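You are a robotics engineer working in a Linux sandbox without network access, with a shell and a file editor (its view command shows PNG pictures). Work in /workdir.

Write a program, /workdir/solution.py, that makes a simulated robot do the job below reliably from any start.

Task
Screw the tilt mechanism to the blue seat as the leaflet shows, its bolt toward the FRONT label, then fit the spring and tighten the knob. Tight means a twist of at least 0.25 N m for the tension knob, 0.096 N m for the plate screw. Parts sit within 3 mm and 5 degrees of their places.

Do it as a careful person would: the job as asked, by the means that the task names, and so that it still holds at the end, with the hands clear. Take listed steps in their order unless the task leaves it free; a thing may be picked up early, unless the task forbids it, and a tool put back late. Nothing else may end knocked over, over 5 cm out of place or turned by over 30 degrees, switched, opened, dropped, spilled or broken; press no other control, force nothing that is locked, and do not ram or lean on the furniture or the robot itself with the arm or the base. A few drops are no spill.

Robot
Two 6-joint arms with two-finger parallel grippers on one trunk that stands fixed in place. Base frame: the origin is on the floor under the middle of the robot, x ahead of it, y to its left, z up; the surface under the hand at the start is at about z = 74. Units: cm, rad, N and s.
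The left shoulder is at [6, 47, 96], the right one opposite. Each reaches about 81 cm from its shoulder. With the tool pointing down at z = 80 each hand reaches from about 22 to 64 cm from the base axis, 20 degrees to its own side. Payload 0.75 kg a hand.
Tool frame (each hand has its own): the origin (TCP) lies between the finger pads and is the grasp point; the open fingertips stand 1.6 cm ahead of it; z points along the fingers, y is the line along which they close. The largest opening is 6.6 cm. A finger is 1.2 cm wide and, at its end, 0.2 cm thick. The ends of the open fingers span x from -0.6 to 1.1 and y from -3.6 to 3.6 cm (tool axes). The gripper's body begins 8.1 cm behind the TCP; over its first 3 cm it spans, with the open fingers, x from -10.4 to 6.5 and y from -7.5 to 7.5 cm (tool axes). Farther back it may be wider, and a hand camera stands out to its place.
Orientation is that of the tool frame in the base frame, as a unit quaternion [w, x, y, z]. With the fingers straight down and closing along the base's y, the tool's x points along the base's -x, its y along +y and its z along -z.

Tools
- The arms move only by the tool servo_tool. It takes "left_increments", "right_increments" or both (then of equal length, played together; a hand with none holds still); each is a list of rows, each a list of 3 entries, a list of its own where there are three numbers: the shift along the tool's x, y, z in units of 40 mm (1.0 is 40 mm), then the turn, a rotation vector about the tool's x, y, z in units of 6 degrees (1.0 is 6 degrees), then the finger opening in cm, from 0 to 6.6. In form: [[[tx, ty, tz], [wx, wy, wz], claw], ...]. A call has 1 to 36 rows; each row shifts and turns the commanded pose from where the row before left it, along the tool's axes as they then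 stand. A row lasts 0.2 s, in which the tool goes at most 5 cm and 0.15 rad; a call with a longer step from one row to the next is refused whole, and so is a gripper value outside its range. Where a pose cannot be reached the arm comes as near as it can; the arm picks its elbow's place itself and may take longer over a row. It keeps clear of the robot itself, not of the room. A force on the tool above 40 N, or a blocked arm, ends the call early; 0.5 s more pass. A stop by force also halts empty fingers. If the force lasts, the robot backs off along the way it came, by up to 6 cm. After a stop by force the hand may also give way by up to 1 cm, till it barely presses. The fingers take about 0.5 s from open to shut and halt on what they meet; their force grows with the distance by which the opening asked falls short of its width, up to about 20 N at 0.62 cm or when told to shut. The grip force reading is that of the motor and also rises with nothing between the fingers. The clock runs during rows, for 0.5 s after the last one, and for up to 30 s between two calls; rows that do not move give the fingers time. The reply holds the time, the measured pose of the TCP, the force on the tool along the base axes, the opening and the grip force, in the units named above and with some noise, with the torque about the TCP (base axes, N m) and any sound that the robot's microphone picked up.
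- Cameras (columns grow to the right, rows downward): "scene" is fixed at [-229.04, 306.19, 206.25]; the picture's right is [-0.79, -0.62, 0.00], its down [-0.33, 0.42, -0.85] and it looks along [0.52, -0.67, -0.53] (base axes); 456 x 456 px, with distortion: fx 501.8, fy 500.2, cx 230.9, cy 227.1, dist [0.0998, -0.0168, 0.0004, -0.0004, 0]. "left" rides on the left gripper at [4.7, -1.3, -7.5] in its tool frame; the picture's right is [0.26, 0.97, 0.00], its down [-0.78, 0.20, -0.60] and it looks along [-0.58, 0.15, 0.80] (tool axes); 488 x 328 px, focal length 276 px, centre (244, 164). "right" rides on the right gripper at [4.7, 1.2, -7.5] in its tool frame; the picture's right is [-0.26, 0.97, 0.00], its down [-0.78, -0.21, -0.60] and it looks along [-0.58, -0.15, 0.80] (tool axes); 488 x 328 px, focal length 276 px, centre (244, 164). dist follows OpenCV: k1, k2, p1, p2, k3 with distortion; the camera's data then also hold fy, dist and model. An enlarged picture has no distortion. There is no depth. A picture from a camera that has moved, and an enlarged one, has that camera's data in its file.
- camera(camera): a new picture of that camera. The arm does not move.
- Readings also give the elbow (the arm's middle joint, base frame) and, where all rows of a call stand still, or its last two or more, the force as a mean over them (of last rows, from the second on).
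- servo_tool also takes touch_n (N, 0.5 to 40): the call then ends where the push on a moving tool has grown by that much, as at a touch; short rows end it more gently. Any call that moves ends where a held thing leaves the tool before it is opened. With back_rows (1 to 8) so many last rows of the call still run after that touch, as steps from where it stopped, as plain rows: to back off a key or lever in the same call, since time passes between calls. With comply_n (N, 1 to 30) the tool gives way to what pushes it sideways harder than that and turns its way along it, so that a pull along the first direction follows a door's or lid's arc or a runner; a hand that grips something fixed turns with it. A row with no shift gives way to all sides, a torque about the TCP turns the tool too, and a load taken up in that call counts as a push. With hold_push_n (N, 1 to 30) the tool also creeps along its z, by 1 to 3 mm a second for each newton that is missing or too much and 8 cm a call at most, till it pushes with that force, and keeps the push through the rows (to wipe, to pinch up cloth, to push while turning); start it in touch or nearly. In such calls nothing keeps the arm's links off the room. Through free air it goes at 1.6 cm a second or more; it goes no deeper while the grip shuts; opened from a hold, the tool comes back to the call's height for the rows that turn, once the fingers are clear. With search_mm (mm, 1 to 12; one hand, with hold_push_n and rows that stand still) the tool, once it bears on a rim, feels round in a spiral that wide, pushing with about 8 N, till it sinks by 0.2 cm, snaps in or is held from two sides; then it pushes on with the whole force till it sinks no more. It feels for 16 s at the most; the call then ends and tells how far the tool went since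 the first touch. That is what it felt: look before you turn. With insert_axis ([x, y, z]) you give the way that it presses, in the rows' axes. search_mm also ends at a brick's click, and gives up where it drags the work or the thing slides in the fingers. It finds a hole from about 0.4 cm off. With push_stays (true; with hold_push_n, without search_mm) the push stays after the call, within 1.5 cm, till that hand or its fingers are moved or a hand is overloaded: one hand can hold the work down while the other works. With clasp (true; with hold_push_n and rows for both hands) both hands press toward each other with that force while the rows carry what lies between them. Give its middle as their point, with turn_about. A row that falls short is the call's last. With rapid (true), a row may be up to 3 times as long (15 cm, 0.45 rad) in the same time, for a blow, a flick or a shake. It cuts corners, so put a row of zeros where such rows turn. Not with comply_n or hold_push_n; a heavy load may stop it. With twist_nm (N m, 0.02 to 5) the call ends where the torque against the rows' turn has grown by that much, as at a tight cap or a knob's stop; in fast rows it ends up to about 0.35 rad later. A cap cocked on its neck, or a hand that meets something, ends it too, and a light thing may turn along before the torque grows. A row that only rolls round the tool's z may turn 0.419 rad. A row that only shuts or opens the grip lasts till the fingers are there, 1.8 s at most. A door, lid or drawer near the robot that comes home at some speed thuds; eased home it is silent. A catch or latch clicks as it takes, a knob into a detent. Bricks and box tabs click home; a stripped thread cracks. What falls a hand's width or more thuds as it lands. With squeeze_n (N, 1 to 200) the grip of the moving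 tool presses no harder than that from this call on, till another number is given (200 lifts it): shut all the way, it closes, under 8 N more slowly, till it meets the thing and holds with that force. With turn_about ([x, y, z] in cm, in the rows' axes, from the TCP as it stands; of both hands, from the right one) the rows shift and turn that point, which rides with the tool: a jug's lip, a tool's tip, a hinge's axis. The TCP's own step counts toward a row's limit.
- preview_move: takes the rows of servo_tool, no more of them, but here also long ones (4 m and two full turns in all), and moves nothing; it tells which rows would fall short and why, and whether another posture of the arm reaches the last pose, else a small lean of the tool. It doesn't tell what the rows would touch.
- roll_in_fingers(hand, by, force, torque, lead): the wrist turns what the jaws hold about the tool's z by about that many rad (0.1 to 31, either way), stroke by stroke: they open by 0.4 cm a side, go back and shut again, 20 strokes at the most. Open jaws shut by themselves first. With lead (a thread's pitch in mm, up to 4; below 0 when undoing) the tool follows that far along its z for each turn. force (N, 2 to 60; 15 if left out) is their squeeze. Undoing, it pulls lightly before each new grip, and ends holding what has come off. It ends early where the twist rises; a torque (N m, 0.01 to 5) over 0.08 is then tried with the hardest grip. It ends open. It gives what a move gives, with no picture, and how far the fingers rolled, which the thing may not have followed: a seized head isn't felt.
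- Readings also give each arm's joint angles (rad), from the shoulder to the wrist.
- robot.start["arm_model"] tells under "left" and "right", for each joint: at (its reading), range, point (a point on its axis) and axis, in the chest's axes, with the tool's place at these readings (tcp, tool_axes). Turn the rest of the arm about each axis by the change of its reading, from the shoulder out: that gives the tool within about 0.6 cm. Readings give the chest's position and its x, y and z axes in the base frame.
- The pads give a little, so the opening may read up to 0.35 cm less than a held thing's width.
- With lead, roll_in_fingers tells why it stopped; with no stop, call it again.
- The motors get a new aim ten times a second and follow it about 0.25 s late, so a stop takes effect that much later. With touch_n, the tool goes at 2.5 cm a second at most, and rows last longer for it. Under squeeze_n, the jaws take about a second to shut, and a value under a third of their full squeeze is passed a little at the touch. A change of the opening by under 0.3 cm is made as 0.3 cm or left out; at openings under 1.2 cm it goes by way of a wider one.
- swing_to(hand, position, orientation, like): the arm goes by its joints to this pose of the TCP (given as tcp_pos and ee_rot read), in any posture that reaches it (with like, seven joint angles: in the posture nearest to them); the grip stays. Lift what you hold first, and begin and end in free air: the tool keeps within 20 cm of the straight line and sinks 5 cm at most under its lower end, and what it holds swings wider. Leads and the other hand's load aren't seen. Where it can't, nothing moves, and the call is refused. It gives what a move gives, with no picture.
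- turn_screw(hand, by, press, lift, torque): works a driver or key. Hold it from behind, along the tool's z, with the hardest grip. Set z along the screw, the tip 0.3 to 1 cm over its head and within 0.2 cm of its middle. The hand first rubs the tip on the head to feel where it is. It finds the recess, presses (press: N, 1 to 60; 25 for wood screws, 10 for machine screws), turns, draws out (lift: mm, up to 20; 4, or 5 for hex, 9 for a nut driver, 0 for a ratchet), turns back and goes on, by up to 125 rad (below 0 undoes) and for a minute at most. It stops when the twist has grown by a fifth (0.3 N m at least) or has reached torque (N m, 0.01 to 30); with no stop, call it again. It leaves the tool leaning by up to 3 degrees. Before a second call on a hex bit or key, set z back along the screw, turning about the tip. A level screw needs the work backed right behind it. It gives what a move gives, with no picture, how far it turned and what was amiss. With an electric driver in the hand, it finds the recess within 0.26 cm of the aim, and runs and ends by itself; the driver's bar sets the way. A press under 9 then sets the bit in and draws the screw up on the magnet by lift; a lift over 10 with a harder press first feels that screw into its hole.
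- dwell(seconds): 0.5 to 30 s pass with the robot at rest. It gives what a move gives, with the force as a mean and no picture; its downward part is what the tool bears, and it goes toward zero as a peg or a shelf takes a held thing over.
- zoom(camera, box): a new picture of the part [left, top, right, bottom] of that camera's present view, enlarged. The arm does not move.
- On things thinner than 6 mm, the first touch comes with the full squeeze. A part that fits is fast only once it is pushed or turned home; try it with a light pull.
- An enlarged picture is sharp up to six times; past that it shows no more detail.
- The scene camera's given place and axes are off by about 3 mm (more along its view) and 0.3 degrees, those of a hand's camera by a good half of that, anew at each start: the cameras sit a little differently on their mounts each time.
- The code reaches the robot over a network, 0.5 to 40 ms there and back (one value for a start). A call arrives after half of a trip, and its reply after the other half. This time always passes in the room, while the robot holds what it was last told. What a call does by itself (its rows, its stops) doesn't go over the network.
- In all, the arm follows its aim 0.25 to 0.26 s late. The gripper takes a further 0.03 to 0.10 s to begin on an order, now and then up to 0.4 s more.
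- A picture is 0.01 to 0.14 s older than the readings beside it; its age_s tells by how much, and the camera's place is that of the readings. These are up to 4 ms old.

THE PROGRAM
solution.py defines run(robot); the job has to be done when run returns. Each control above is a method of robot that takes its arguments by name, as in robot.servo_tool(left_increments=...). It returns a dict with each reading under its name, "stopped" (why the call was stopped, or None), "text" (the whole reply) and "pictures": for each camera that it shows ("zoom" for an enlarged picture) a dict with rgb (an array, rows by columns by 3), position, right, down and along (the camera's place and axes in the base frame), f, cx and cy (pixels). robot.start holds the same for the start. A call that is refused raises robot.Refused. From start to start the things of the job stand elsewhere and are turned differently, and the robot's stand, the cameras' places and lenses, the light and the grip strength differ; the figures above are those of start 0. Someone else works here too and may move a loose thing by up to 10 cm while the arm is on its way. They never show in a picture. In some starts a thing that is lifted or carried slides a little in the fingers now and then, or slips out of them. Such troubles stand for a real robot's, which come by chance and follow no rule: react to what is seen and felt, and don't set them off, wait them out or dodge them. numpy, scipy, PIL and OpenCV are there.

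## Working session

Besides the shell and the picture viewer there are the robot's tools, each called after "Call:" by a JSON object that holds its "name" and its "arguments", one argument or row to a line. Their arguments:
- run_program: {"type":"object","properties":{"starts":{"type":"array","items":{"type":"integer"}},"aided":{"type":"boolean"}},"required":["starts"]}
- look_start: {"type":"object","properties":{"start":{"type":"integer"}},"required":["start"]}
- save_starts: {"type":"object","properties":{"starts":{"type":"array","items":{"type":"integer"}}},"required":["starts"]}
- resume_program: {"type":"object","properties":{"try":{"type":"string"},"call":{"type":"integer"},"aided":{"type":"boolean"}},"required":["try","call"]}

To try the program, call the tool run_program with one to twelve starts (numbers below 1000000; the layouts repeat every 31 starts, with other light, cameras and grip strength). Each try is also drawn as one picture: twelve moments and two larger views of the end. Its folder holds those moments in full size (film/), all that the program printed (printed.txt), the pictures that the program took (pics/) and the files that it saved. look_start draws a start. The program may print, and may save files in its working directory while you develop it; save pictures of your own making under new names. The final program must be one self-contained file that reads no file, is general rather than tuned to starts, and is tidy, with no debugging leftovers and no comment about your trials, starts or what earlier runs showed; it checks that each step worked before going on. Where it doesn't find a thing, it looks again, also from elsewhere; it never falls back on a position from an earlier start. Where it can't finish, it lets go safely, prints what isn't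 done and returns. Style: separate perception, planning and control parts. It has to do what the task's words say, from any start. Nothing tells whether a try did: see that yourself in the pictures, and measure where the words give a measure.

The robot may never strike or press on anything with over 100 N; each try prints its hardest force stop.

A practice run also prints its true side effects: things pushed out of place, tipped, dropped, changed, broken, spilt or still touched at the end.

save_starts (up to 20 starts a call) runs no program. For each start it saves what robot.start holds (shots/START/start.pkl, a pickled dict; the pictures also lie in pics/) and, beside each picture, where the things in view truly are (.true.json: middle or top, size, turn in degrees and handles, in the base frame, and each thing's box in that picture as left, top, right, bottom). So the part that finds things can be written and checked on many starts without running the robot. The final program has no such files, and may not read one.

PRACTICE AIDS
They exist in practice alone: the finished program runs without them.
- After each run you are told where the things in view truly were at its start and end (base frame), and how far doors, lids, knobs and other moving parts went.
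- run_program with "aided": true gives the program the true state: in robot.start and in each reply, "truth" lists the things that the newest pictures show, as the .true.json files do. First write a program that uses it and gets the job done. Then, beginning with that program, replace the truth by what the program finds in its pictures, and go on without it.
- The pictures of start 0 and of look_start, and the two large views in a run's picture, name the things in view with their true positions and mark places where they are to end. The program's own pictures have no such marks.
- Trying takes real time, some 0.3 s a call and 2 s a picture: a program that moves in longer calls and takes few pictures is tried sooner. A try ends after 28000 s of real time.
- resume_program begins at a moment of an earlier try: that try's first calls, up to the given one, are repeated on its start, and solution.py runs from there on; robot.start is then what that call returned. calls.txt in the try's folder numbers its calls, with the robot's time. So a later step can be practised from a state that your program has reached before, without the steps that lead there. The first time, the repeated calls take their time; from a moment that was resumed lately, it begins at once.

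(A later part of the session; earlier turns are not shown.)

```bash
cd /workdir; cat > tab2.py <<'E'
import json,pickle
for s in range(34):
    t=json.load(open(f'shots/{s}/pics/000_scene.true.json'))['things']
    d=pickle.load(open(f'shots/{s}/start.pkl','rb'))
    g={x['name']:x for x in t}
    def f(n):
        x=g.get(n)
        return '%5.1f %5.1f %4d'%(x['centre'][0],x['centre'][1],x['yaw']) if x else ' '*16
    print('%2d'%s,'|'.join(f(n) for n in ['blue typist seat','tilt mechanism','tension spring','tension knob','screw block','electric cross screwdriver','leaflet']), [x['now'] for x in t if 'way bar' in x['name']], g['blue typist seat']['size'], set(g)-{'blue typist seat','tilt mechanism','tension spring','tension knob','screw block','electric cross screwdriver','leaflet','plate screw','cross screwdriver','tool block','electric cross screwdriver shaft'}-{k for k in g if 'way bar' in k})
E
python3 tab2.py
cat > mont.py <<'E'
import sys,pickle,numpy as np,cv2
ss=[int(a) for a in sys.argv[2:]]
rows=[]
for s in ss:
    d=pickle.load(open(f'shots/{s}/start.pkl','rb'))
    r=np.hstack([d['pictures']['right']['rgb'],d['pictures']['left']['rgb'],cv2.resize(d['pictures']['scene']['rgb'],(328,328))]).copy()
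    cv2.putText(r,str(s),(5,25),0,0.8,(255,0,0),2)
    rows.append(r)
cv2.imwrite(sys.argv[1],np.vstack(rows)[...,::-1])
E
python3 mont.py m1.png 2 3 4 8
```

```text
 0  47.0   3.5  -90| 47.9  42.5 -103|                | 41.6 -31.6  -64| 32.9 -28.9  -84| 53.2 -35.9 -114|                 [0.5] [36.0, 38.0, 5.8] set()
 1  60.9   6.3  -92| 54.2  43.3  -78| 52.6 -24.7 -123| 51.4 -33.5  -80| 42.2 -23.7  -80| 63.4 -35.3  -79|                 [0.5] [36.0, 38.0, 5.8] set()
 2  52.2   5.0   93| 53.1  44.4  -20| 49.4 -20.3  -72| 43.7 -30.5  -48| 33.9 -26.8  -93| 63.5 -34.6  -89|                 [0.5] [36.0, 38.0, 5.8] set()
 3  56.9   4.7  -90| 55.3  44.5    8| 57.0 -18.2  -67| 61.0 -26.9  -73| 44.3 -28.6  -88| 74.5 -33.5  -72|                 [0.5] [36.0, 38.0, 5.8] set()
 4  45.4   1.0  -89| 43.5  37.0  -83| 40.5 -26.6  -73| 39.0 -35.8  -82| 26.7 -27.7  -78| 50.1 -34.8 -127|                 [0.5] [36.0, 38.0, 5.8] set()
 5  46.4   5.0  -91| 47.5  38.5  -96| 47.2 -16.9   78| 35.9 -35.6  -99|                | 56.6 -32.3  -98|                 [0.5] [36.0, 38.0, 5.8] set()
 6  50.8   4.8  -89| 52.9  41.7  -98| 50.5 -23.8 -104| 47.9 -33.3 -115| 34.1 -24.3  -91| 65.2 -31.0  -61|                 [0.5] [36.0, 38.0, 5.8] set()
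 7  50.7   5.0  -94| 47.8  43.4 -103| 47.3 -17.9   22| 43.3 -29.0  -97| 31.8 -23.6 -107| 57.8 -32.0 -103|                 [0.5] [36.0, 38.0, 5.8] set()
 8  41.3  -1.5  -93| 46.1  38.0  -72| 37.7 -23.9  -92| 37.1 -34.1   41| 26.6 -33.6  -78| 46.6 -41.3  -93| 77.0   3.8  -94 [0.5] [36.0, 38.0, 5.8] set()
 9  49.0   4.3  -95| 42.6  39.8  -93| 40.1 -22.6  -92| 42.0 -35.6  -94| 29.9 -27.0  -88| 52.8 -34.0 -103|                 [0.5] [36.0, 38.0, 5.8] set()
10  52.8   0.0  -90| 58.6  37.8  -89| 48.1 -24.0  -89| 46.4 -35.4  -99| 36.2 -28.0 -103| 57.8 -36.0 -125|                 [0.5] [36.0, 38.0, 5.8] set()
11  42.5   0.9  -89| 42.6  37.6  -80| 42.8 -20.6  -96| 37.1 -38.1  -93| 28.0 -33.2  -94| 57.9 -33.7  -93| 74.9 -12.3  -92 [0.5] [36.0, 38.0, 5.8] set()
12  46.4   2.3  -92| 45.5  37.2  -86| 38.7 -21.8  -93| 39.8 -32.4 -102| 31.3 -29.7  -83| 56.1 -34.7  -72|                 [0.5] [36.0, 38.0, 5.8] set()
13  52.8   0.7  -86| 55.2  38.3 -101| 50.5 -31.0 -112| 46.8 -38.8  -57| 37.0 -31.5 -104| 65.4 -35.1  -80|                 [0.5] [36.0, 38.0, 5.8] set()
14  52.8   2.0  -89| 50.5  40.3  -94| 40.7 -20.5  111| 45.9 -32.6  -81| 34.1 -25.8  -91| 59.2 -32.2  -89|                 [0.5] [36.0, 38.0, 5.8] set()
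15  48.5   3.4  -94| 43.2  41.1  -79| 38.9 -25.4   91| 42.7 -35.9  -84| 33.2 -29.0  -93| 56.0 -34.9 -100|                 [0.5] [36.0, 38.0, 5.8] set()
16  42.4   4.2  -95| 42.3  39.7  -94| 33.5 -25.5  109| 35.3 -36.0  -17|                | 49.0 -36.8  -98|                 [0.5] [36.0, 38.0, 5.8] set()
17  50.3   4.7  -85| 45.1  42.1  -95| 46.4 -26.5  -86| 47.3 -36.1  -67|                | 58.0 -34.4 -102|                 [0.5] [36.0, 38.0, 5.8] set()
18  49.4   6.2  -92| 48.1  43.6  -94| 41.7 -19.0 -112| 38.3 -33.2   80| 29.8 -27.2  -83| 53.3 -31.6 -118|                 [0.5] [36.0, 38.0, 5.8] set()
19  57.7   4.4  -85| 64.0  40.3  -82| 50.5 -25.8  -64| 60.6 -25.2 -128| 43.4 -31.8  -83| 72.4 -33.2 -115|                 [0.5] [36.0, 38.0, 5.8] set()
20  46.1  -0.4  -92| 48.2  37.9  -73| 41.1 -27.0 -112| 40.8 -36.1  -89| 32.1 -29.2  -72| 53.0 -35.6 -126|                 [0.5] [36.0, 38.0, 5.8] set()
21  47.7   3.7  -94| 46.6  40.4  -85| 51.2 -21.6  -99| 42.3 -28.3   -7| 31.2 -29.2  -82| 63.5 -31.7 -110|                 [0.5] [36.0, 38.0, 5.8] set()
22  42.8  -1.5  -96| 48.8  36.5 -111| 32.2 -26.6 -133| 33.2 -36.2 -166| 25.2 -31.5  -93| 45.9 -40.2 -122|                 [0.5] [36.0, 38.0, 5.8] set()
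23  48.7   3.2  -90| 54.5  40.8  -94|                | 42.3 -36.6  123| 30.8 -26.0 -101| 67.3 -31.3  -62|                 [0.5] [36.0, 38.0, 5.8] set()
24  47.9   5.2  -86| 51.3  41.7  -92| 41.0 -24.4 -107| 39.1 -34.5   20| 30.7 -30.4  -92| 51.7 -34.3 -106|                 [0.5] [36.0, 38.0, 5.8] set()
25  57.1   0.2  -90| 57.8  36.0  -85|                | 48.7 -38.1  103| 35.4 -27.7  -81| 60.7 -38.0 -105|                 [0.5] [36.0, 38.0, 5.8] set()
26  47.7   3.4  -90| 43.6  42.2  -75|                | 41.3 -33.3  -97| 32.7 -29.3  -80| 60.0 -33.7 -123|                 [0.5] [36.0, 38.0, 5.8] set()
27  52.5   4.2  -89| 51.3  40.2 -100| 38.8 -18.0  -86|                | 37.1 -30.0  -74| 64.2 -33.7 -112|                 [0.5] [36.0, 38.0, 5.8] set()
28  41.7   5.9  -88| 39.3  39.1  -93| 35.3 -19.9 -123| 38.9 -27.5  -76|                | 50.4 -29.6  -78| 75.6  12.6  -91 [0.5] [36.0, 38.0, 5.8] set()
29  57.8   6.2  -89| 62.6  42.6  -94| 48.7 -24.7  -83| 55.4 -28.6   82| 40.1 -30.7 -101| 69.7 -29.7 -112|                 [0.5] [36.0, 38.0, 5.8] set()
30  48.5   4.8  -96| 45.8  42.6  -96| 40.2 -22.1 -112| 45.4 -30.0 -149| 32.1 -25.8 -106| 57.8 -36.2  -81|                 [0.5] [36.0, 38.0, 5.8] set()
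31  47.0   3.5  -90| 47.9  42.5 -103| 50.9 -18.2 -159| 41.6 -31.6  -64| 32.8 -28.9  -84| 53.1 -35.9 -114|                 [0.5] [36.0, 38.0, 5.8] set()
32  60.9   6.4  -92| 54.2  43.3  -78| 52.6 -24.7 -123| 51.4 -33.5  -80| 42.2 -23.6  -80| 63.4 -35.2  -79|                 [0.5] [36.0, 38.0, 5.8] set()
33  52.2   5.0   93| 53.1  44.4  -20| 49.4 -20.3  -72| 43.7 -30.5  -48| 33.9 -26.8  -93| 63.5 -34.6  -89|                 [0.5] [36.0, 38.0, 5.8] set()
```

View /workdir/m1.png

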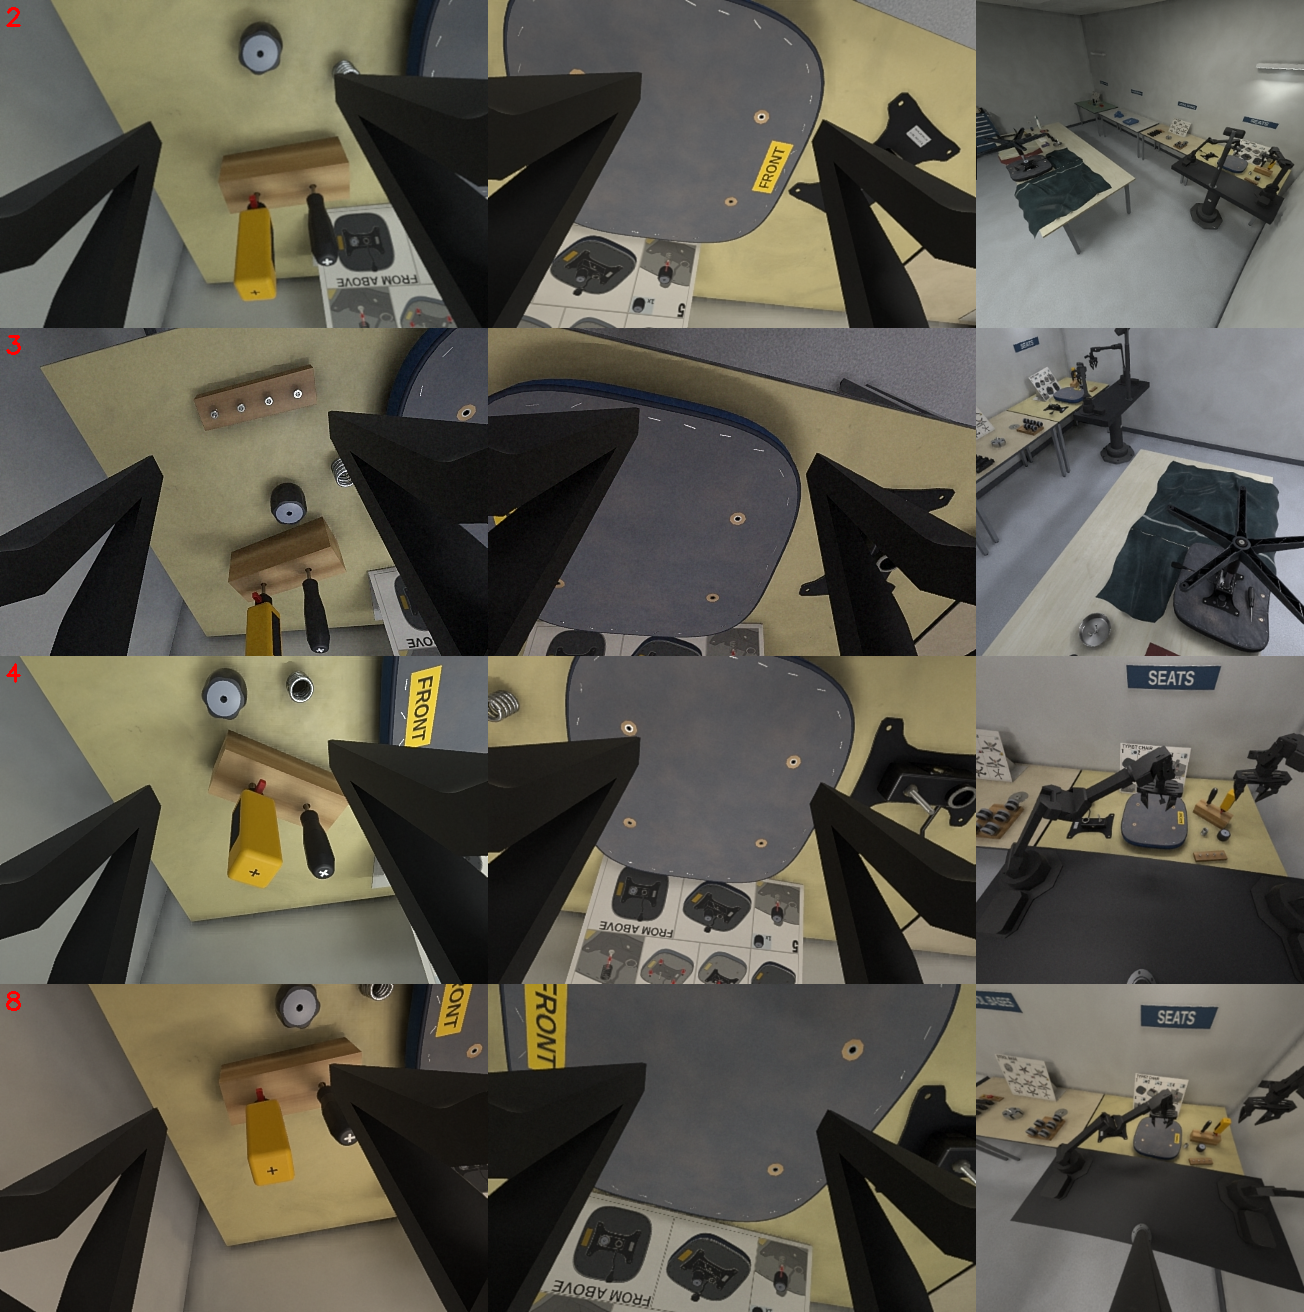

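```bash
mkdir -p /workdir/dev; cd /workdir; cat > dev/xlib.py <<'E'
import numpy as np, cv2, pickle, math
from scipy.spatial.transform import Rotation as Rot
np.set_printoptions(precision=3, suppress=True, linewidth=160)
DOWN = np.diag([-1.0, 1.0, -1.0])
def q2R(q): return Rot.from_quat([q[1], q[2], q[3], q[0]]).as_matrix()
def R2q(R):
    x, y, z, w = Rot.from_matrix(R).as_quat(); return [float(w), float(x), float(y), float(z)]
def rv(v): return Rot.from_rotvec(v).as_matrix()
def lg(R): return Rot.from_matrix(R).as_rotvec()
def Rz(d): return rv([0, 0, math.radians(d)])
def Ry(d): return rv([0, math.radians(d), 0])
def Rx(d): return rv([math.radians(d), 0, 0])
class X:
    def __init__(s, robot):
        s.r = robot; s.last = robot.start; s.log = []; s.claw = {h: robot.start[h+'_finger_gap'] for h in ('left','right')}
        s.log.append(('start', {}, robot.start))
    def call(s, name, **kw):
        o = getattr(s.r, name)(**kw); s.log.append((name, kw, o))
        if 'left_tcp_pos' in o: s.last = o
        return o
    def pose(s, h): return np.array(s.last[h+'_tcp_pos'], float), q2R(s.last[h+'_ee_rot'])
    def rows(s, p0, R0, p1, R1, claw, step=3.0, ang=0.12, n=None):
        w = lg(R0.T @ R1)
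        n = n or max(1, math.ceil(np.linalg.norm(p1-p0)/step), math.ceil(np.linalg.norm(w)/ang))
        out = []
        for i in range(n):
            R = R0 @ rv(w*i/n)
            out.append([(R.T@(p1-p0)/n/4).tolist(), (w/n/math.radians(6)).tolist(), claw])
        return out
    def go(s, h, p=None, R=None, claw=None, step=3.0, ang=0.12, still=0, **kw):
        p0, R0 = s.pose(h)
        p = p0 if p is None else np.array(p, float); R = R0 if R is None else R
        if claw is not None: s.claw[h] = claw
        rows = s.rows(p0, R0, p, R, s.claw[h], step, ang) + [[[0,0,0],[0,0,0],s.claw[h]]]*still
        for i in range(0, len(rows), 36):
            o = s.call('servo_tool', **{h+'_increments': rows[i:i+36]}, **kw)
            if o['stopped']: break
        p1, R1 = s.pose(h)
        print(len(s.log)-1, 'go', h, p, 'err', p1-p, np.degrees(lg(R1@R.T)), 'F', o[h+'_force'], 'T', o[h+'_torque'],'gap', o[h+'_finger_gap'], o['stopped'], list(o['pictures']))
        return o
    def pic(s, h): return s.call('camera', camera=h)['pictures'][h]
    def zoom(s, h, box): return s.call('zoom', camera=h, box=box)['pictures']['zoom']
    def save(s, name='log.pkl'): pickle.dump(s.log, open(name, 'wb'))
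E
cat > dev/e1.py <<'E'
def run(robot):
    x = X(robot)
    try:
        o = x.go('left', [42, 3, 108], Ry(-25) @ DOWN)
        print(o['text'])
        x.go('left', [42, 3, 108], Ry(-25) @ DOWN)
        x.go('left', [42, 3, 108], Ry(-25) @ DOWN)
        o = x.call('camera', camera='left'); print(o['text'], o.keys())
        o = x.call('zoom', camera='left', box=[100, 60, 390, 260]); print(o['text'], {k:(v if k!='rgb' else v.shape) for k,v in o['pictures']['zoom'].items()})
        x.go('left', [38, 38, 100], DOWN)
        x.pic('left')
        x.go('left', [42, 41, 92], DOWN)
        x.pic('left')
        x.go('right', [26, -28, 100], DOWN)
        x.pic('right')
        x.go('right', [30, -29, 84], DOWN)
        x.pic('right')
    finally:
        x.save()
E
cat dev/xlib.py dev/e1.py > solution.py
```

```text
(no output)
```

Call:
{"name": "run_program", "arguments": {
  "starts": [0],
  "aided": true
}}

```text
start 0: the program ran to its end; ended at 11 s after 13 calls; force stops 0; side effects: none; picture: runs/004_start0/film.png
truly, at the start (base frame, cm): blue typist seat middle [47.0, 3.5, 76.9], turned -90.0 degrees; tilt mechanism middle [47.9, 42.5, 78.9], turned -103.0 degrees; tension knob middle [41.6, -31.6, 76.4], turned -64.0 degrees; plate screw middle [33.4, -34.1, 76.2], turned -84.0 degrees; electric cross screwdriver middle [53.2, -35.9, 89.9], turned -114.0 degrees; way bar (green end pushed in: it drives in; red: o middle [52.7, -35.7, 84.8], slid to 0.5 (shut -0.5, open 0.5); cross screwdriver middle [56.6, -28.3, 84.1], turned -114.0 degrees; screw block middle [32.9, -28.9, 75.0], turned -84.0 degrees; tool block middle [54.9, -32.0, 77.5], turned -114.0 degrees
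truly, at the end (base frame, cm): blue typist seat middle [47.0, 3.5, 76.9], turned -90.0 degrees; tilt mechanism middle [47.9, 42.5, 78.9], turned -103.0 degrees; tension spring middle [50.9, -18.2, 76.0], turned -159.0 degrees; tension knob middle [41.6, -31.6, 76.4], turned -64.0 degrees; plate screw middle [32.3, -23.6, 76.2], turned -84.0 degrees; plate screw middle [32.7, -27.1, 76.2], turned -84.0 degrees; plate screw middle [33.0, -30.6, 76.2], turned -84.0 degrees; plate screw middle [33.4, -34.1, 76.2], turned -84.0 degrees; screw block middle [32.9, -28.9, 75.0], turned -84.0 degrees; electric cross screwdriver middle [53.2, -35.9, 89.9], turned -114.0 degrees; tool block middle [54.9, -32.0, 77.5], turned -114.0 degrees; cross screwdriver middle [56.6, -28.3, 84.1], turned -114.0 degrees
truly, parts that move: way bar (green end pushed in: it drives in; red: o slides from -5 (shut) to 5 (open) mm: 5 at the start, 5 to 5 on the way, 5 at the end; electric cross screwdriver shaft turns from 0 (shut) to 360 (open) degrees: 0 at the start, 0 to 0 on the way, 0 at the end
1 go left [ 42.   3. 108.] err [-0.11  0.14  0.26] [-0.584  0.178 -0.012] F [-1.2, 3.3, -1.1] T [-0.02, 0.01, 0.01] gap 6.6 None []
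t: 1.7
left_tcp_pos: [41.89, 3.14, 108.26]
left_ee_rot: [0.215, -0.001, 0.977, -0.005]
left_force: [-1.2, 3.3, -1.1]
left_torque: [-0.02, 0.01, 0.01]
left_finger_gap: 6.6
left_gripper_force: 0.0
left_joint angles: [1.009, 0.695, 0.0, 0.496, -0.36, 1.695, 0.918]
left_elbow: [18.7, 26.88, 115.21]
right_tcp_pos: [34.59, -33.62, 106.99]
right_ee_rot: [-0.006, -0.001, 1.0, -0.003]
right_force: [1.1, -1.1, -0.6]
right_torque: [-0.03, -0.01, 0.01]
right_finger_gap: 6.6
right_gripper_force: 0.1
right_joint angles: [0.438, -0.136, 0.0, 1.691, 0.0, 1.599, 0.435]
right_elbow: [7.73, -46.2, 126.51]
left joints allow a turn about the tool's z of: [3.84, -2.094]
chest position: [0.01, 0.01, 95.99]
chest axes: [[1.0, 0.0, 0.0], [0.0, 1.0, 0.0], [0.0, 0.0, 1.0]]
2 go left [ 42.   3. 108.] err [ 0.07  0.1  -0.08] [0.087 0.29  0.137] F [-2.9, 4.7, -2.1] T [-0.07, 0.01, -0.06] gap 6.6 None []
3 go left [ 42.   3. 108.] err [ 0.13 -0.09 -0.01] [-0.112 -0.07  -0.025] F [1.3, -1.8, 1.9] T [0.04, 0.06, 0.02] gap 6.6 None []
taken dict_keys(['stopped', 'text', 'taken', 'truth', 'pictures'])
1.64 times; it has an f, cx and cy of its own {'position': array([ 34.58,   1.56, 112.8 ]), 'right': array([-0.229,  0.967, -0.111]), 'down': array([0.448, 0.206, 0.87 ]), 'along': array([ 0.864,  0.149, -0.481]), 'f': 451.8, 'cx': 242.4, 'cy': 170.6, 'age_s': 0.053, 'rgb': (328, 488, 3)}
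6 go left [ 38.  38. 100.] err [ 0.18 -0.2  -0.29] [0.115 0.115 0.344] F [3.4, -0.5, 0.1] T [0.01, -0.08, 0.02] gap 6.6 None []
8 go left [42. 41. 92.] err [-0.02 -0.05  0.67] [-0.458 -0.458 -0.115] F [-0.7, -0.1, 1.1] T [0.05, 0.09, -0.03] gap 6.6 None []
10 go right [ 26. -28. 100.] err [ 0.21  0.01 -0.07] [-0.458  0.     0.229] F [2.2, 2.5, 0.6] T [-0.05, 0.03, -0.01] gap 6.6 None []
12 go right [ 30. -29.  84.] err [0.09 0.16 0.54] [ 0.573 -0.573 -0.344] F [1.3, 0.7, 1.5] T [-0.06, 0.04, 0.03] gap 6.6 None []
```

```bash
cd /workdir; ls -R runs/004_start0; cat runs/004_start0/calls.txt; ls . pics; cat > mm.py <<'E'
import sys,cv2,numpy as np
# mm.py out cols scale files...
out,cols,sc=sys.argv[1],int(sys.argv[2]),float(sys.argv[3])
ims=[]
for f in sys.argv[4:]:
    im=cv2.imread(f); im=cv2.resize(im,(int(488*sc),int(328*sc)),interpolation=cv2.INTER_CUBIC if sc>1 else cv2.INTER_AREA)
    cv2.putText(im,f.split('/')[-1][:-4],(3,14),0,0.45,(0,0,255),1); ims.append(im)
while len(ims)%cols: ims.append(np.zeros_like(ims[0]))
cv2.imwrite(out,np.vstack([np.hstack(ims[i:i+cols]) for i in range(0,len(ims),cols)]))
E
python3 mm.py m1.png 2 1.6 $(ls runs/004_start0/pics/*.png | grep -v 000_)
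```

```text
runs/004_start0:
calls.txt
film
film.png
log.pkl
pics
printed.txt
solution.py

runs/004_start0/film:
00_0s.png
01_0s.png
02_0s.png
03_6s.png
04_6s.png
05_6s.png
06_6s.png
07_6s.png
08_6s.png
09_11s.png
10_11s.png
11_11s.png

runs/004_start0/pics:
000_left.json
000_left.png
000_right.json
000_right.png
000_scene.json
000_scene.png
004_left.json
004_left.png
005_zoom.json
005_zoom.png
008_left.json
008_left.png
010_left.json
010_left.png
012_right.json
012_right.png
014_right.json
014_right.png
1 1.7 s servo_tool
2 2.5 s servo_tool
3 3.2 s servo_tool
4 3.2 s camera
5 3.2 s zoom
6 6.3 s servo_tool
7 6.3 s camera
8 7.6 s servo_tool
9 7.7 s camera
10 9.2 s servo_tool
11 9.2 s camera
12 10.9 s servo_tool
13 10.9 s camera
.:
dev
m1.png
mont.py
pics
runs
shots
solution.py
start0
tab.py
tab2.py

pics:
```

View /workdir/m1.png

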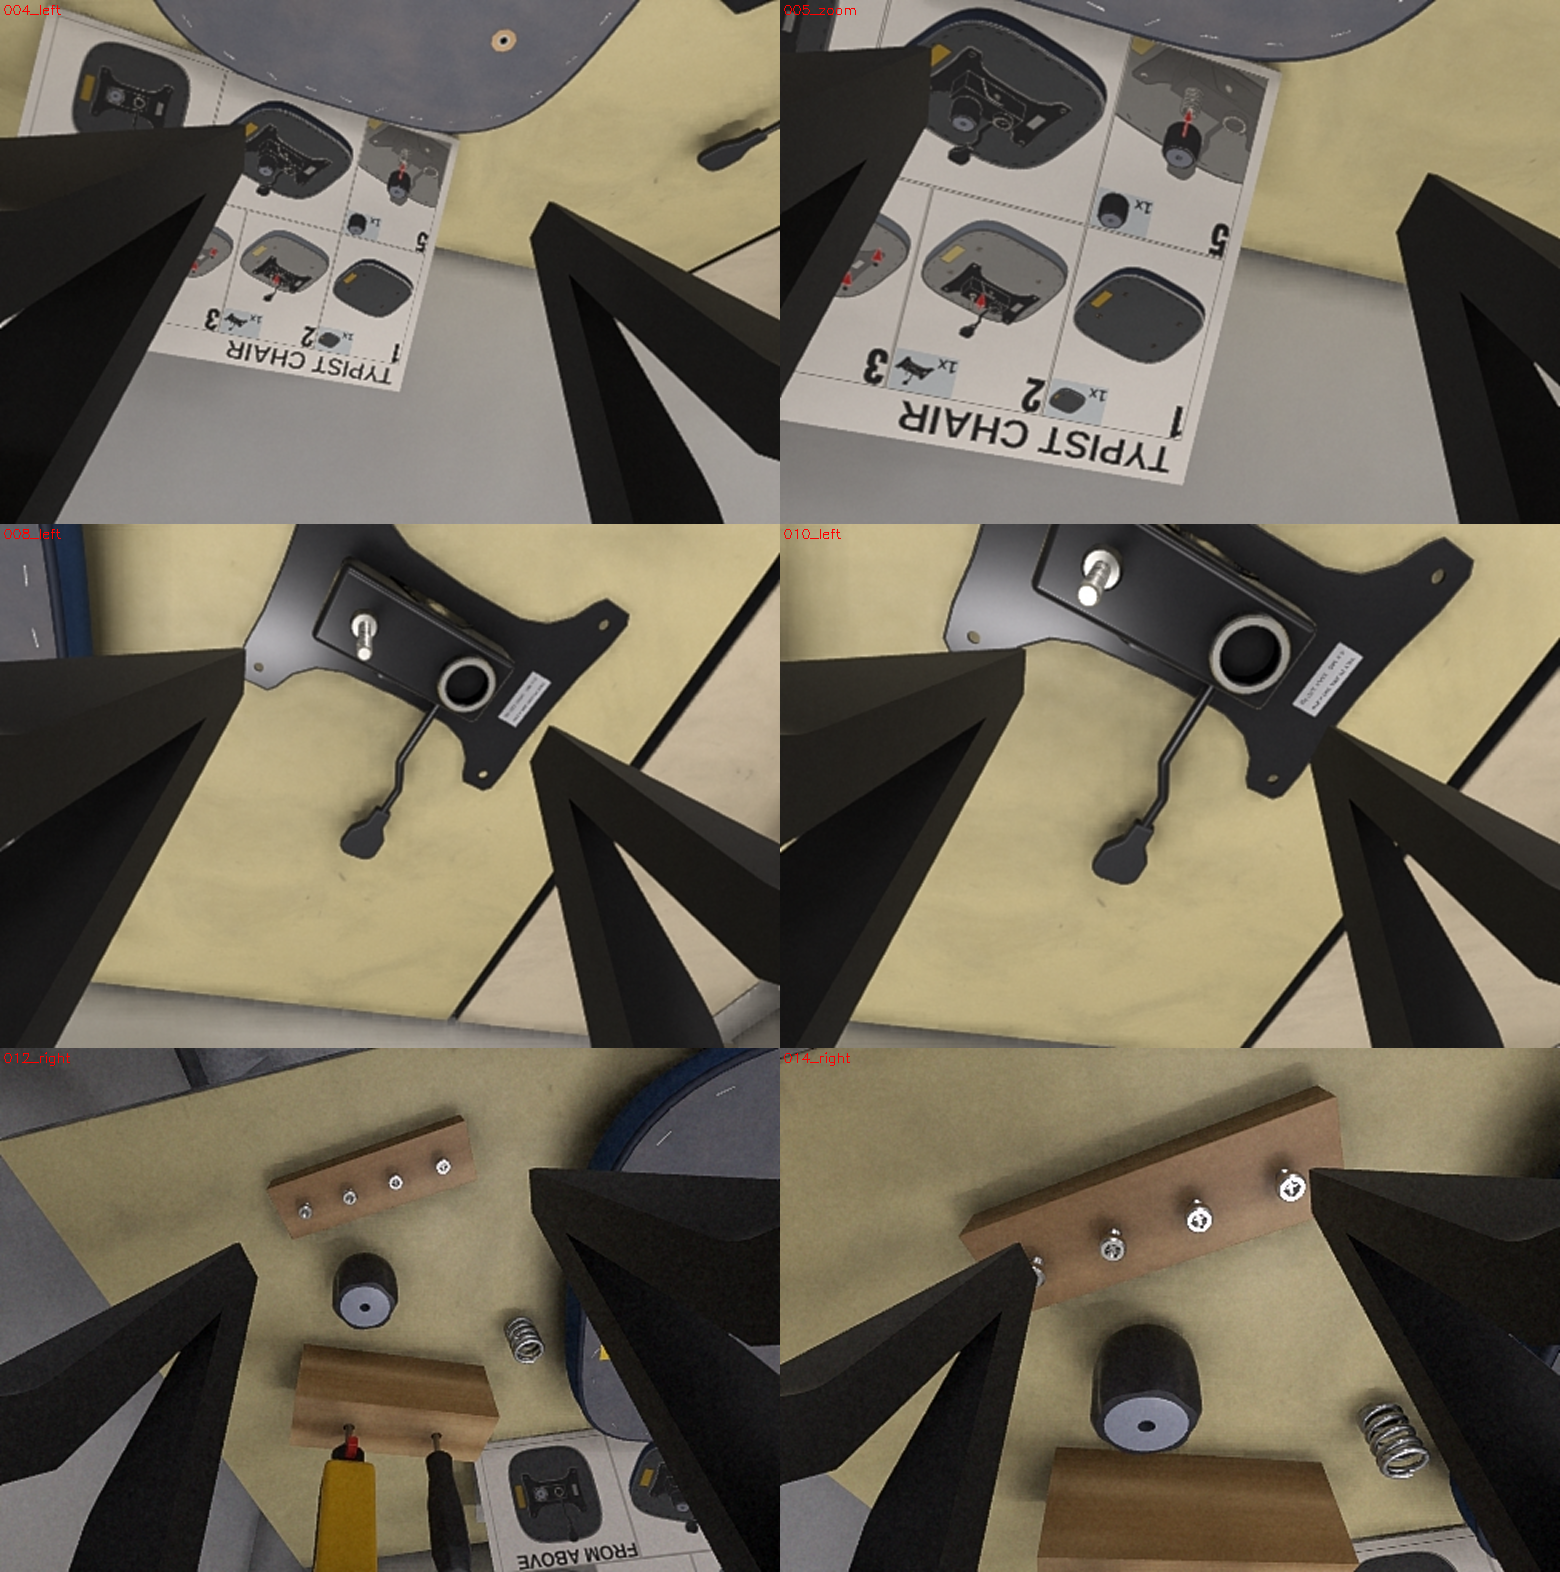

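```bash
cd /workdir; cat >> dev/xlib.py <<'E'
CAM = {'left': (np.array([4.7,-1.3,-7.5]), np.array([-0.58,0.15,0.80])), 'right': (np.array([4.7,1.2,-7.5]), np.array([-0.58,-0.15,0.80]))}
def lookpose(h, target, R, dist):
    c, a = CAM[h]
    return np.array(target, float) - R @ (a/np.linalg.norm(a))*dist - R @ c
def proj(pic, P):
    d = np.array(P, float) - pic['position']
    return np.array([pic['cx'] + pic['f']*(d@pic['right'])/(d@pic['along']), pic['cy'] + pic['f']*(d@pic['down'])/(d@pic['along'])])
def cbox(c, z):
    w, hh = 488/z, 328/z
    l = min(max(c[0]-w/2, 0), 488-w); t = min(max(c[1]-hh/2, 0), 328-hh)
    return [float(l), float(t), float(l+w), float(t+hh)]
E
cat > dev/e2.py <<'E'
def run(robot):
    x = X(robot)
    try:
        x.go('right', [30, -35, 108], DOWN)
        R = Rz(-25) @ Ry(-20) @ DOWN
        x.go('left', lookpose('left', [80, -8, 86], R, 52), R)
        x.pic('left')
        x.zoom('left', cbox([244,150], 2.2))
        x.zoom('left', cbox([244,230], 2.2))
        x.zoom('left', cbox([244,80], 2.2))
        # mechanism
        for yaw, pitch, roll, d in [(0,35,0,38),(0,10,0,32),(40,10,0,32),(-50,10,0,32),(80,0,0,30),(-100,0,0,30),(0,-30,0,30),(-40,-30,0,30)]:
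            R = Rz(yaw) @ Ry(pitch) @ Rx(roll) @ DOWN
            x.go('left', lookpose('left', [46, 42.5, 77], R, d), R)
            x.pic('left')
            x.zoom('left', cbox([244,150], 2.2))
        x.go('left', [30, 35, 105], DOWN)
        for yaw, pitch, roll, d in [(0,-35,0,30),(50,-25,0,30),(-60,-25,0,30)]:
            R = Rz(yaw) @ Ry(pitch) @ Rx(roll) @ DOWN
            x.go('right', x.pose('right')[0]*[1,1,0]+[0,0,106])
            p = lookpose('right', [53.2, -35.9, 87], R, d)
            x.go('right', p*[1,1,0]+[0,0,106], R)
            x.go('right', p, R)
            x.pic('right')
            x.zoom('right', cbox([244,150], 2.5))
    finally:
        x.save()
E
cat dev/xlib.py dev/e2.py > solution.py
```

```text
(no output)
```

Call:
{"name": "run_program", "arguments": {
  "starts": [0],
  "aided": true
}}

```text
start 0: the program ran to its end; ended at 45 s after 46 calls; force stops 0; side effects: none; picture: runs/005_start0/film.png
truly, at the start (base frame, cm): blue typist seat middle [47.0, 3.5, 76.9], turned -90.0 degrees; tilt mechanism middle [47.9, 42.5, 78.9], turned -103.0 degrees; tension knob middle [41.6, -31.6, 76.4], turned -64.0 degrees; plate screw middle [33.4, -34.1, 76.2], turned -84.0 degrees; electric cross screwdriver middle [53.2, -35.9, 89.9], turned -114.0 degrees; way bar (green end pushed in: it drives in; red: o middle [52.7, -35.7, 84.8], slid to 0.5 (shut -0.5, open 0.5); cross screwdriver middle [56.6, -28.3, 84.1], turned -114.0 degrees; screw block middle [32.9, -28.9, 75.0], turned -84.0 degrees; tool block middle [54.9, -32.0, 77.5], turned -114.0 degrees
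truly, at the end (base frame, cm): blue typist seat middle [47.0, 3.5, 76.9], turned -90.0 degrees; tilt mechanism middle [47.9, 42.5, 78.9], turned -103.0 degrees; tension knob middle [41.6, -31.6, 76.4], turned -64.0 degrees; plate screw middle [33.0, -30.6, 76.2], turned -84.0 degrees; plate screw middle [33.4, -34.1, 76.2], turned -84.0 degrees; cross screwdriver middle [56.6, -28.3, 84.1], turned -114.0 degrees; electric cross screwdriver middle [53.2, -35.9, 89.9], turned -114.0 degrees; way bar (green end pushed in: it drives in; red: o middle [52.7, -35.7, 84.8], slid to 0.5 (shut -0.5, open 0.5); tool block middle [54.9, -32.0, 77.5], turned -114.0 degrees; electric cross screwdriver shaft middle [53.2, -35.9, 79.5], turned to 0.0 degrees (shut 0.0, open 360.0); screw block middle [32.9, -28.9, 75.0], turned -84.0 degrees; leaflet middle [79.0, -4.1, 87.3], turned -93.0 degrees
truly, parts that move: way bar (green end pushed in: it drives in; red: o slides from -5 (shut) to 5 (open) mm: 5 at the start, 5 to 5 on the way, 5 at the end; electric cross screwdriver shaft turns from 0 (shut) to 360 (open) degrees: 0 at the start, 0 to 0 on the way, 0 at the end
 -0.455] [-2.17  -6.148 -0.398] F [-6.8, 1.3, -4.7] T [-0.24, -0.78, 0.16] gap 6.6 None []
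10 go left [35.486 38.997 97.247] err [-0.316  0.163  0.273] [ 0.397  2.288 -0.725] F [4.2, -0.3, 0.7] T [-0.07, 0.06, -0.02] gap 6.6 None []
13 go left [40.197 33.059 97.247] err [-0.347  0.471  0.313] [ 0.044 -0.599 -0.337] F [-3.5, -1.0, -0.6] T [0.04, 0.04, -0.02] gap 6.6 None []
16 go left [36.559 48.303 97.247] err [ 0.191 -0.403 -0.337] [-0.381  0.418  0.419] F [2.7, -0.6, 1.2] T [-0.01, 0.09, 0.0] gap 6.6 None []
19 go left [46.947 29.427 93.513] err [-0.227  0.273  0.397] [ 0.368 -0.439 -0.301] F [-2.4, 2.4, -0.5] T [-0.01, 0.05, -0.03] gap 6.6 None []
22 go left [45.053 55.573 93.513] err [-0.113 -0.393 -0.423] [-0.631  0.218  0.594] F [-1.3, -0.3, -0.5] T [-0.04, -0.04, 0.0] gap 6.6 None []
25 go left [26.737 39.298 84.946] err [0.483 0.302 0.314] [-0.413 -0.852 -0.229] F [0.0, -0.1, 0.5] T [-0.02, -0.01, -0.06] gap 6.6 None []
28 go left [29.185 52.429 84.946] err [ -1.685 -10.179   0.034] [ 0.452 -0.669 31.384] F [3.0, -0.6, -0.3] T [0.05, 0.04, 0.04] gap 6.6 None []
31 go left [ 30.  35. 105.] err [-0.22  0.22 -0.19] [-0.115 -0.115  0.   ] F [-1.5, 1.0, -0.6] T [0.06, -0.02, 0.01] gap 6.6 None []
32 go right [ 30.06 -34.96 106.  ] err [0.03 0.04 0.25] [ 0.    -0.115  0.   ] F [2.1, 0.7, 2.1] T [-0.02, 0.06, -0.02] gap 6.6 None []
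33 go right [ 33.317 -32.598 106.   ] err [-0.027  0.048 -0.13 ] [-0.006  0.449 -0.362] F [1.7, 2.2, 1.4] T [-0.01, 0.07, 0.0] gap 6.6 None []
34 go right [ 33.317 -32.598  93.237] err [ 0.303 -0.032  0.533] [ 0.759 -1.    -0.121] F [-0.1, 0.1, 0.6] T [-0.01, 0.05, -0.07] gap 6.6 None []
37 go right [ 33.62 -32.63 106.  ] err [-0.2  -0.03 -1.1 ] [-0.939  0.833  0.303] F [0.9, 0.4, -2.3] T [0.01, -0.07, 0.05] gap 6.6 None []
38 go right [ 38.78  -47.947 106.   ] err [-0.2    0.147  0.3  ] [ 0.619 -0.181 -0.334] F [-2.4, 0.8, -3.0] T [-0.06, -0.06, -0.03] gap 6.6 None []
39 go right [ 38.78  -47.947  96.595] err [ 0.34  -0.033  0.675] [ 0.02  -0.515  0.155] F [0.4, 0.2, 1.9] T [0.0, 0.04, 0.08] gap 6.6 None []
42 go right [ 39.12 -47.98 106.  ] err [-0.06  0.08 -1.19] [0.49  1.122 0.107] F [-0.3, 0.9, -1.4] T [0.01, -0.06, -0.03] gap 6.6 None []
43 go right [ 46.811 -18.229 106.   ] err [0.029 0.049 0.43 ] [-0.784 -0.48   0.617] F [-4.8, -4.0, -2.9] T [0.05, -0.03, 0.04] gap 6.6 None []
44 go right [ 46.811 -18.229  96.595] err [ 0.109  0.099 -0.315] [-0.91   0.123 -0.358] F [3.8, 4.3, 0.6] T [-0.04, 0.01, -0.01] gap 6.6 None []
```

```bash
cd /workdir; R=runs/005_start0; head -5 $R/printed.txt; ls $R/pics | grep png | tr '\n' ' '; python3 - <<'E'
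import cv2,glob,numpy as np
fs=sorted(glob.glob('/workdir/runs/005_start0/pics/*.png'))[3:7]
ims=[cv2.resize(cv2.imread(f)[::-1,::-1],None,fx=1.6,fy=1.6,interpolation=cv2.INTER_CUBIC) for f in fs]
cv2.imwrite('/workdir/m1.png',np.vstack([np.hstack(ims[:2]),np.hstack(ims[2:])]))
E
python3 mm.py m2.png 3 1.2 $(ls $R/pics/*zoom.png | tail -n +4)
```

```text
1 go right [ 30. -35. 108.] err [ 0.33  0.12 -0.07] [-0.115  0.     0.229] F [3.7, -0.1, 0.6] T [0.08, -0.1, 0.02] gap 6.6 None []
2 go left [ 44.977   1.155 109.352] err [-10.027   0.365  -2.452] [ 3.538 12.389 15.229] F [-1.2, 1.9, -0.6] T [-0.04, 0.03, 0.0] gap 6.6 None []
7 go left [ 44.93   38.097 105.725] err [-0.61  -4.057 -0.455] [-2.17  -6.148 -0.398] F [-6.8, 1.3, -4.7] T [-0.24, -0.78, 0.16] gap 6.6 None []
10 go left [35.486 38.997 97.247] err [-0.316  0.163  0.273] [ 0.397  2.288 -0.725] F [4.2, -0.3, 0.7] T [-0.07, 0.06, -0.02] gap 6.6 None []
13 go left [40.197 33.059 97.247] err [-0.347  0.471  0.313] [ 0.044 -0.599 -0.337] F [-3.5, -1.0, -0.6] T [0.04, 0.04, -0.02] gap 6.6 None []
000_left.png 000_right.png 000_scene.png 003_left.png 004_zoom.png 005_zoom.png 006_zoom.png 009_left.png 010_zoom.png 012_left.png 013_zoom.png 015_left.png 016_zoom.png 019_left.png 020_zoom.png 022_left.png 023_zoom.png 026_left.png 027_zoom.png 029_left.png 030_zoom.png 032_left.png 033_zoom.png 039_right.png 040_zoom.png 045_right.png 046_zoom.png 051_right.png 052_zoom.png 
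```

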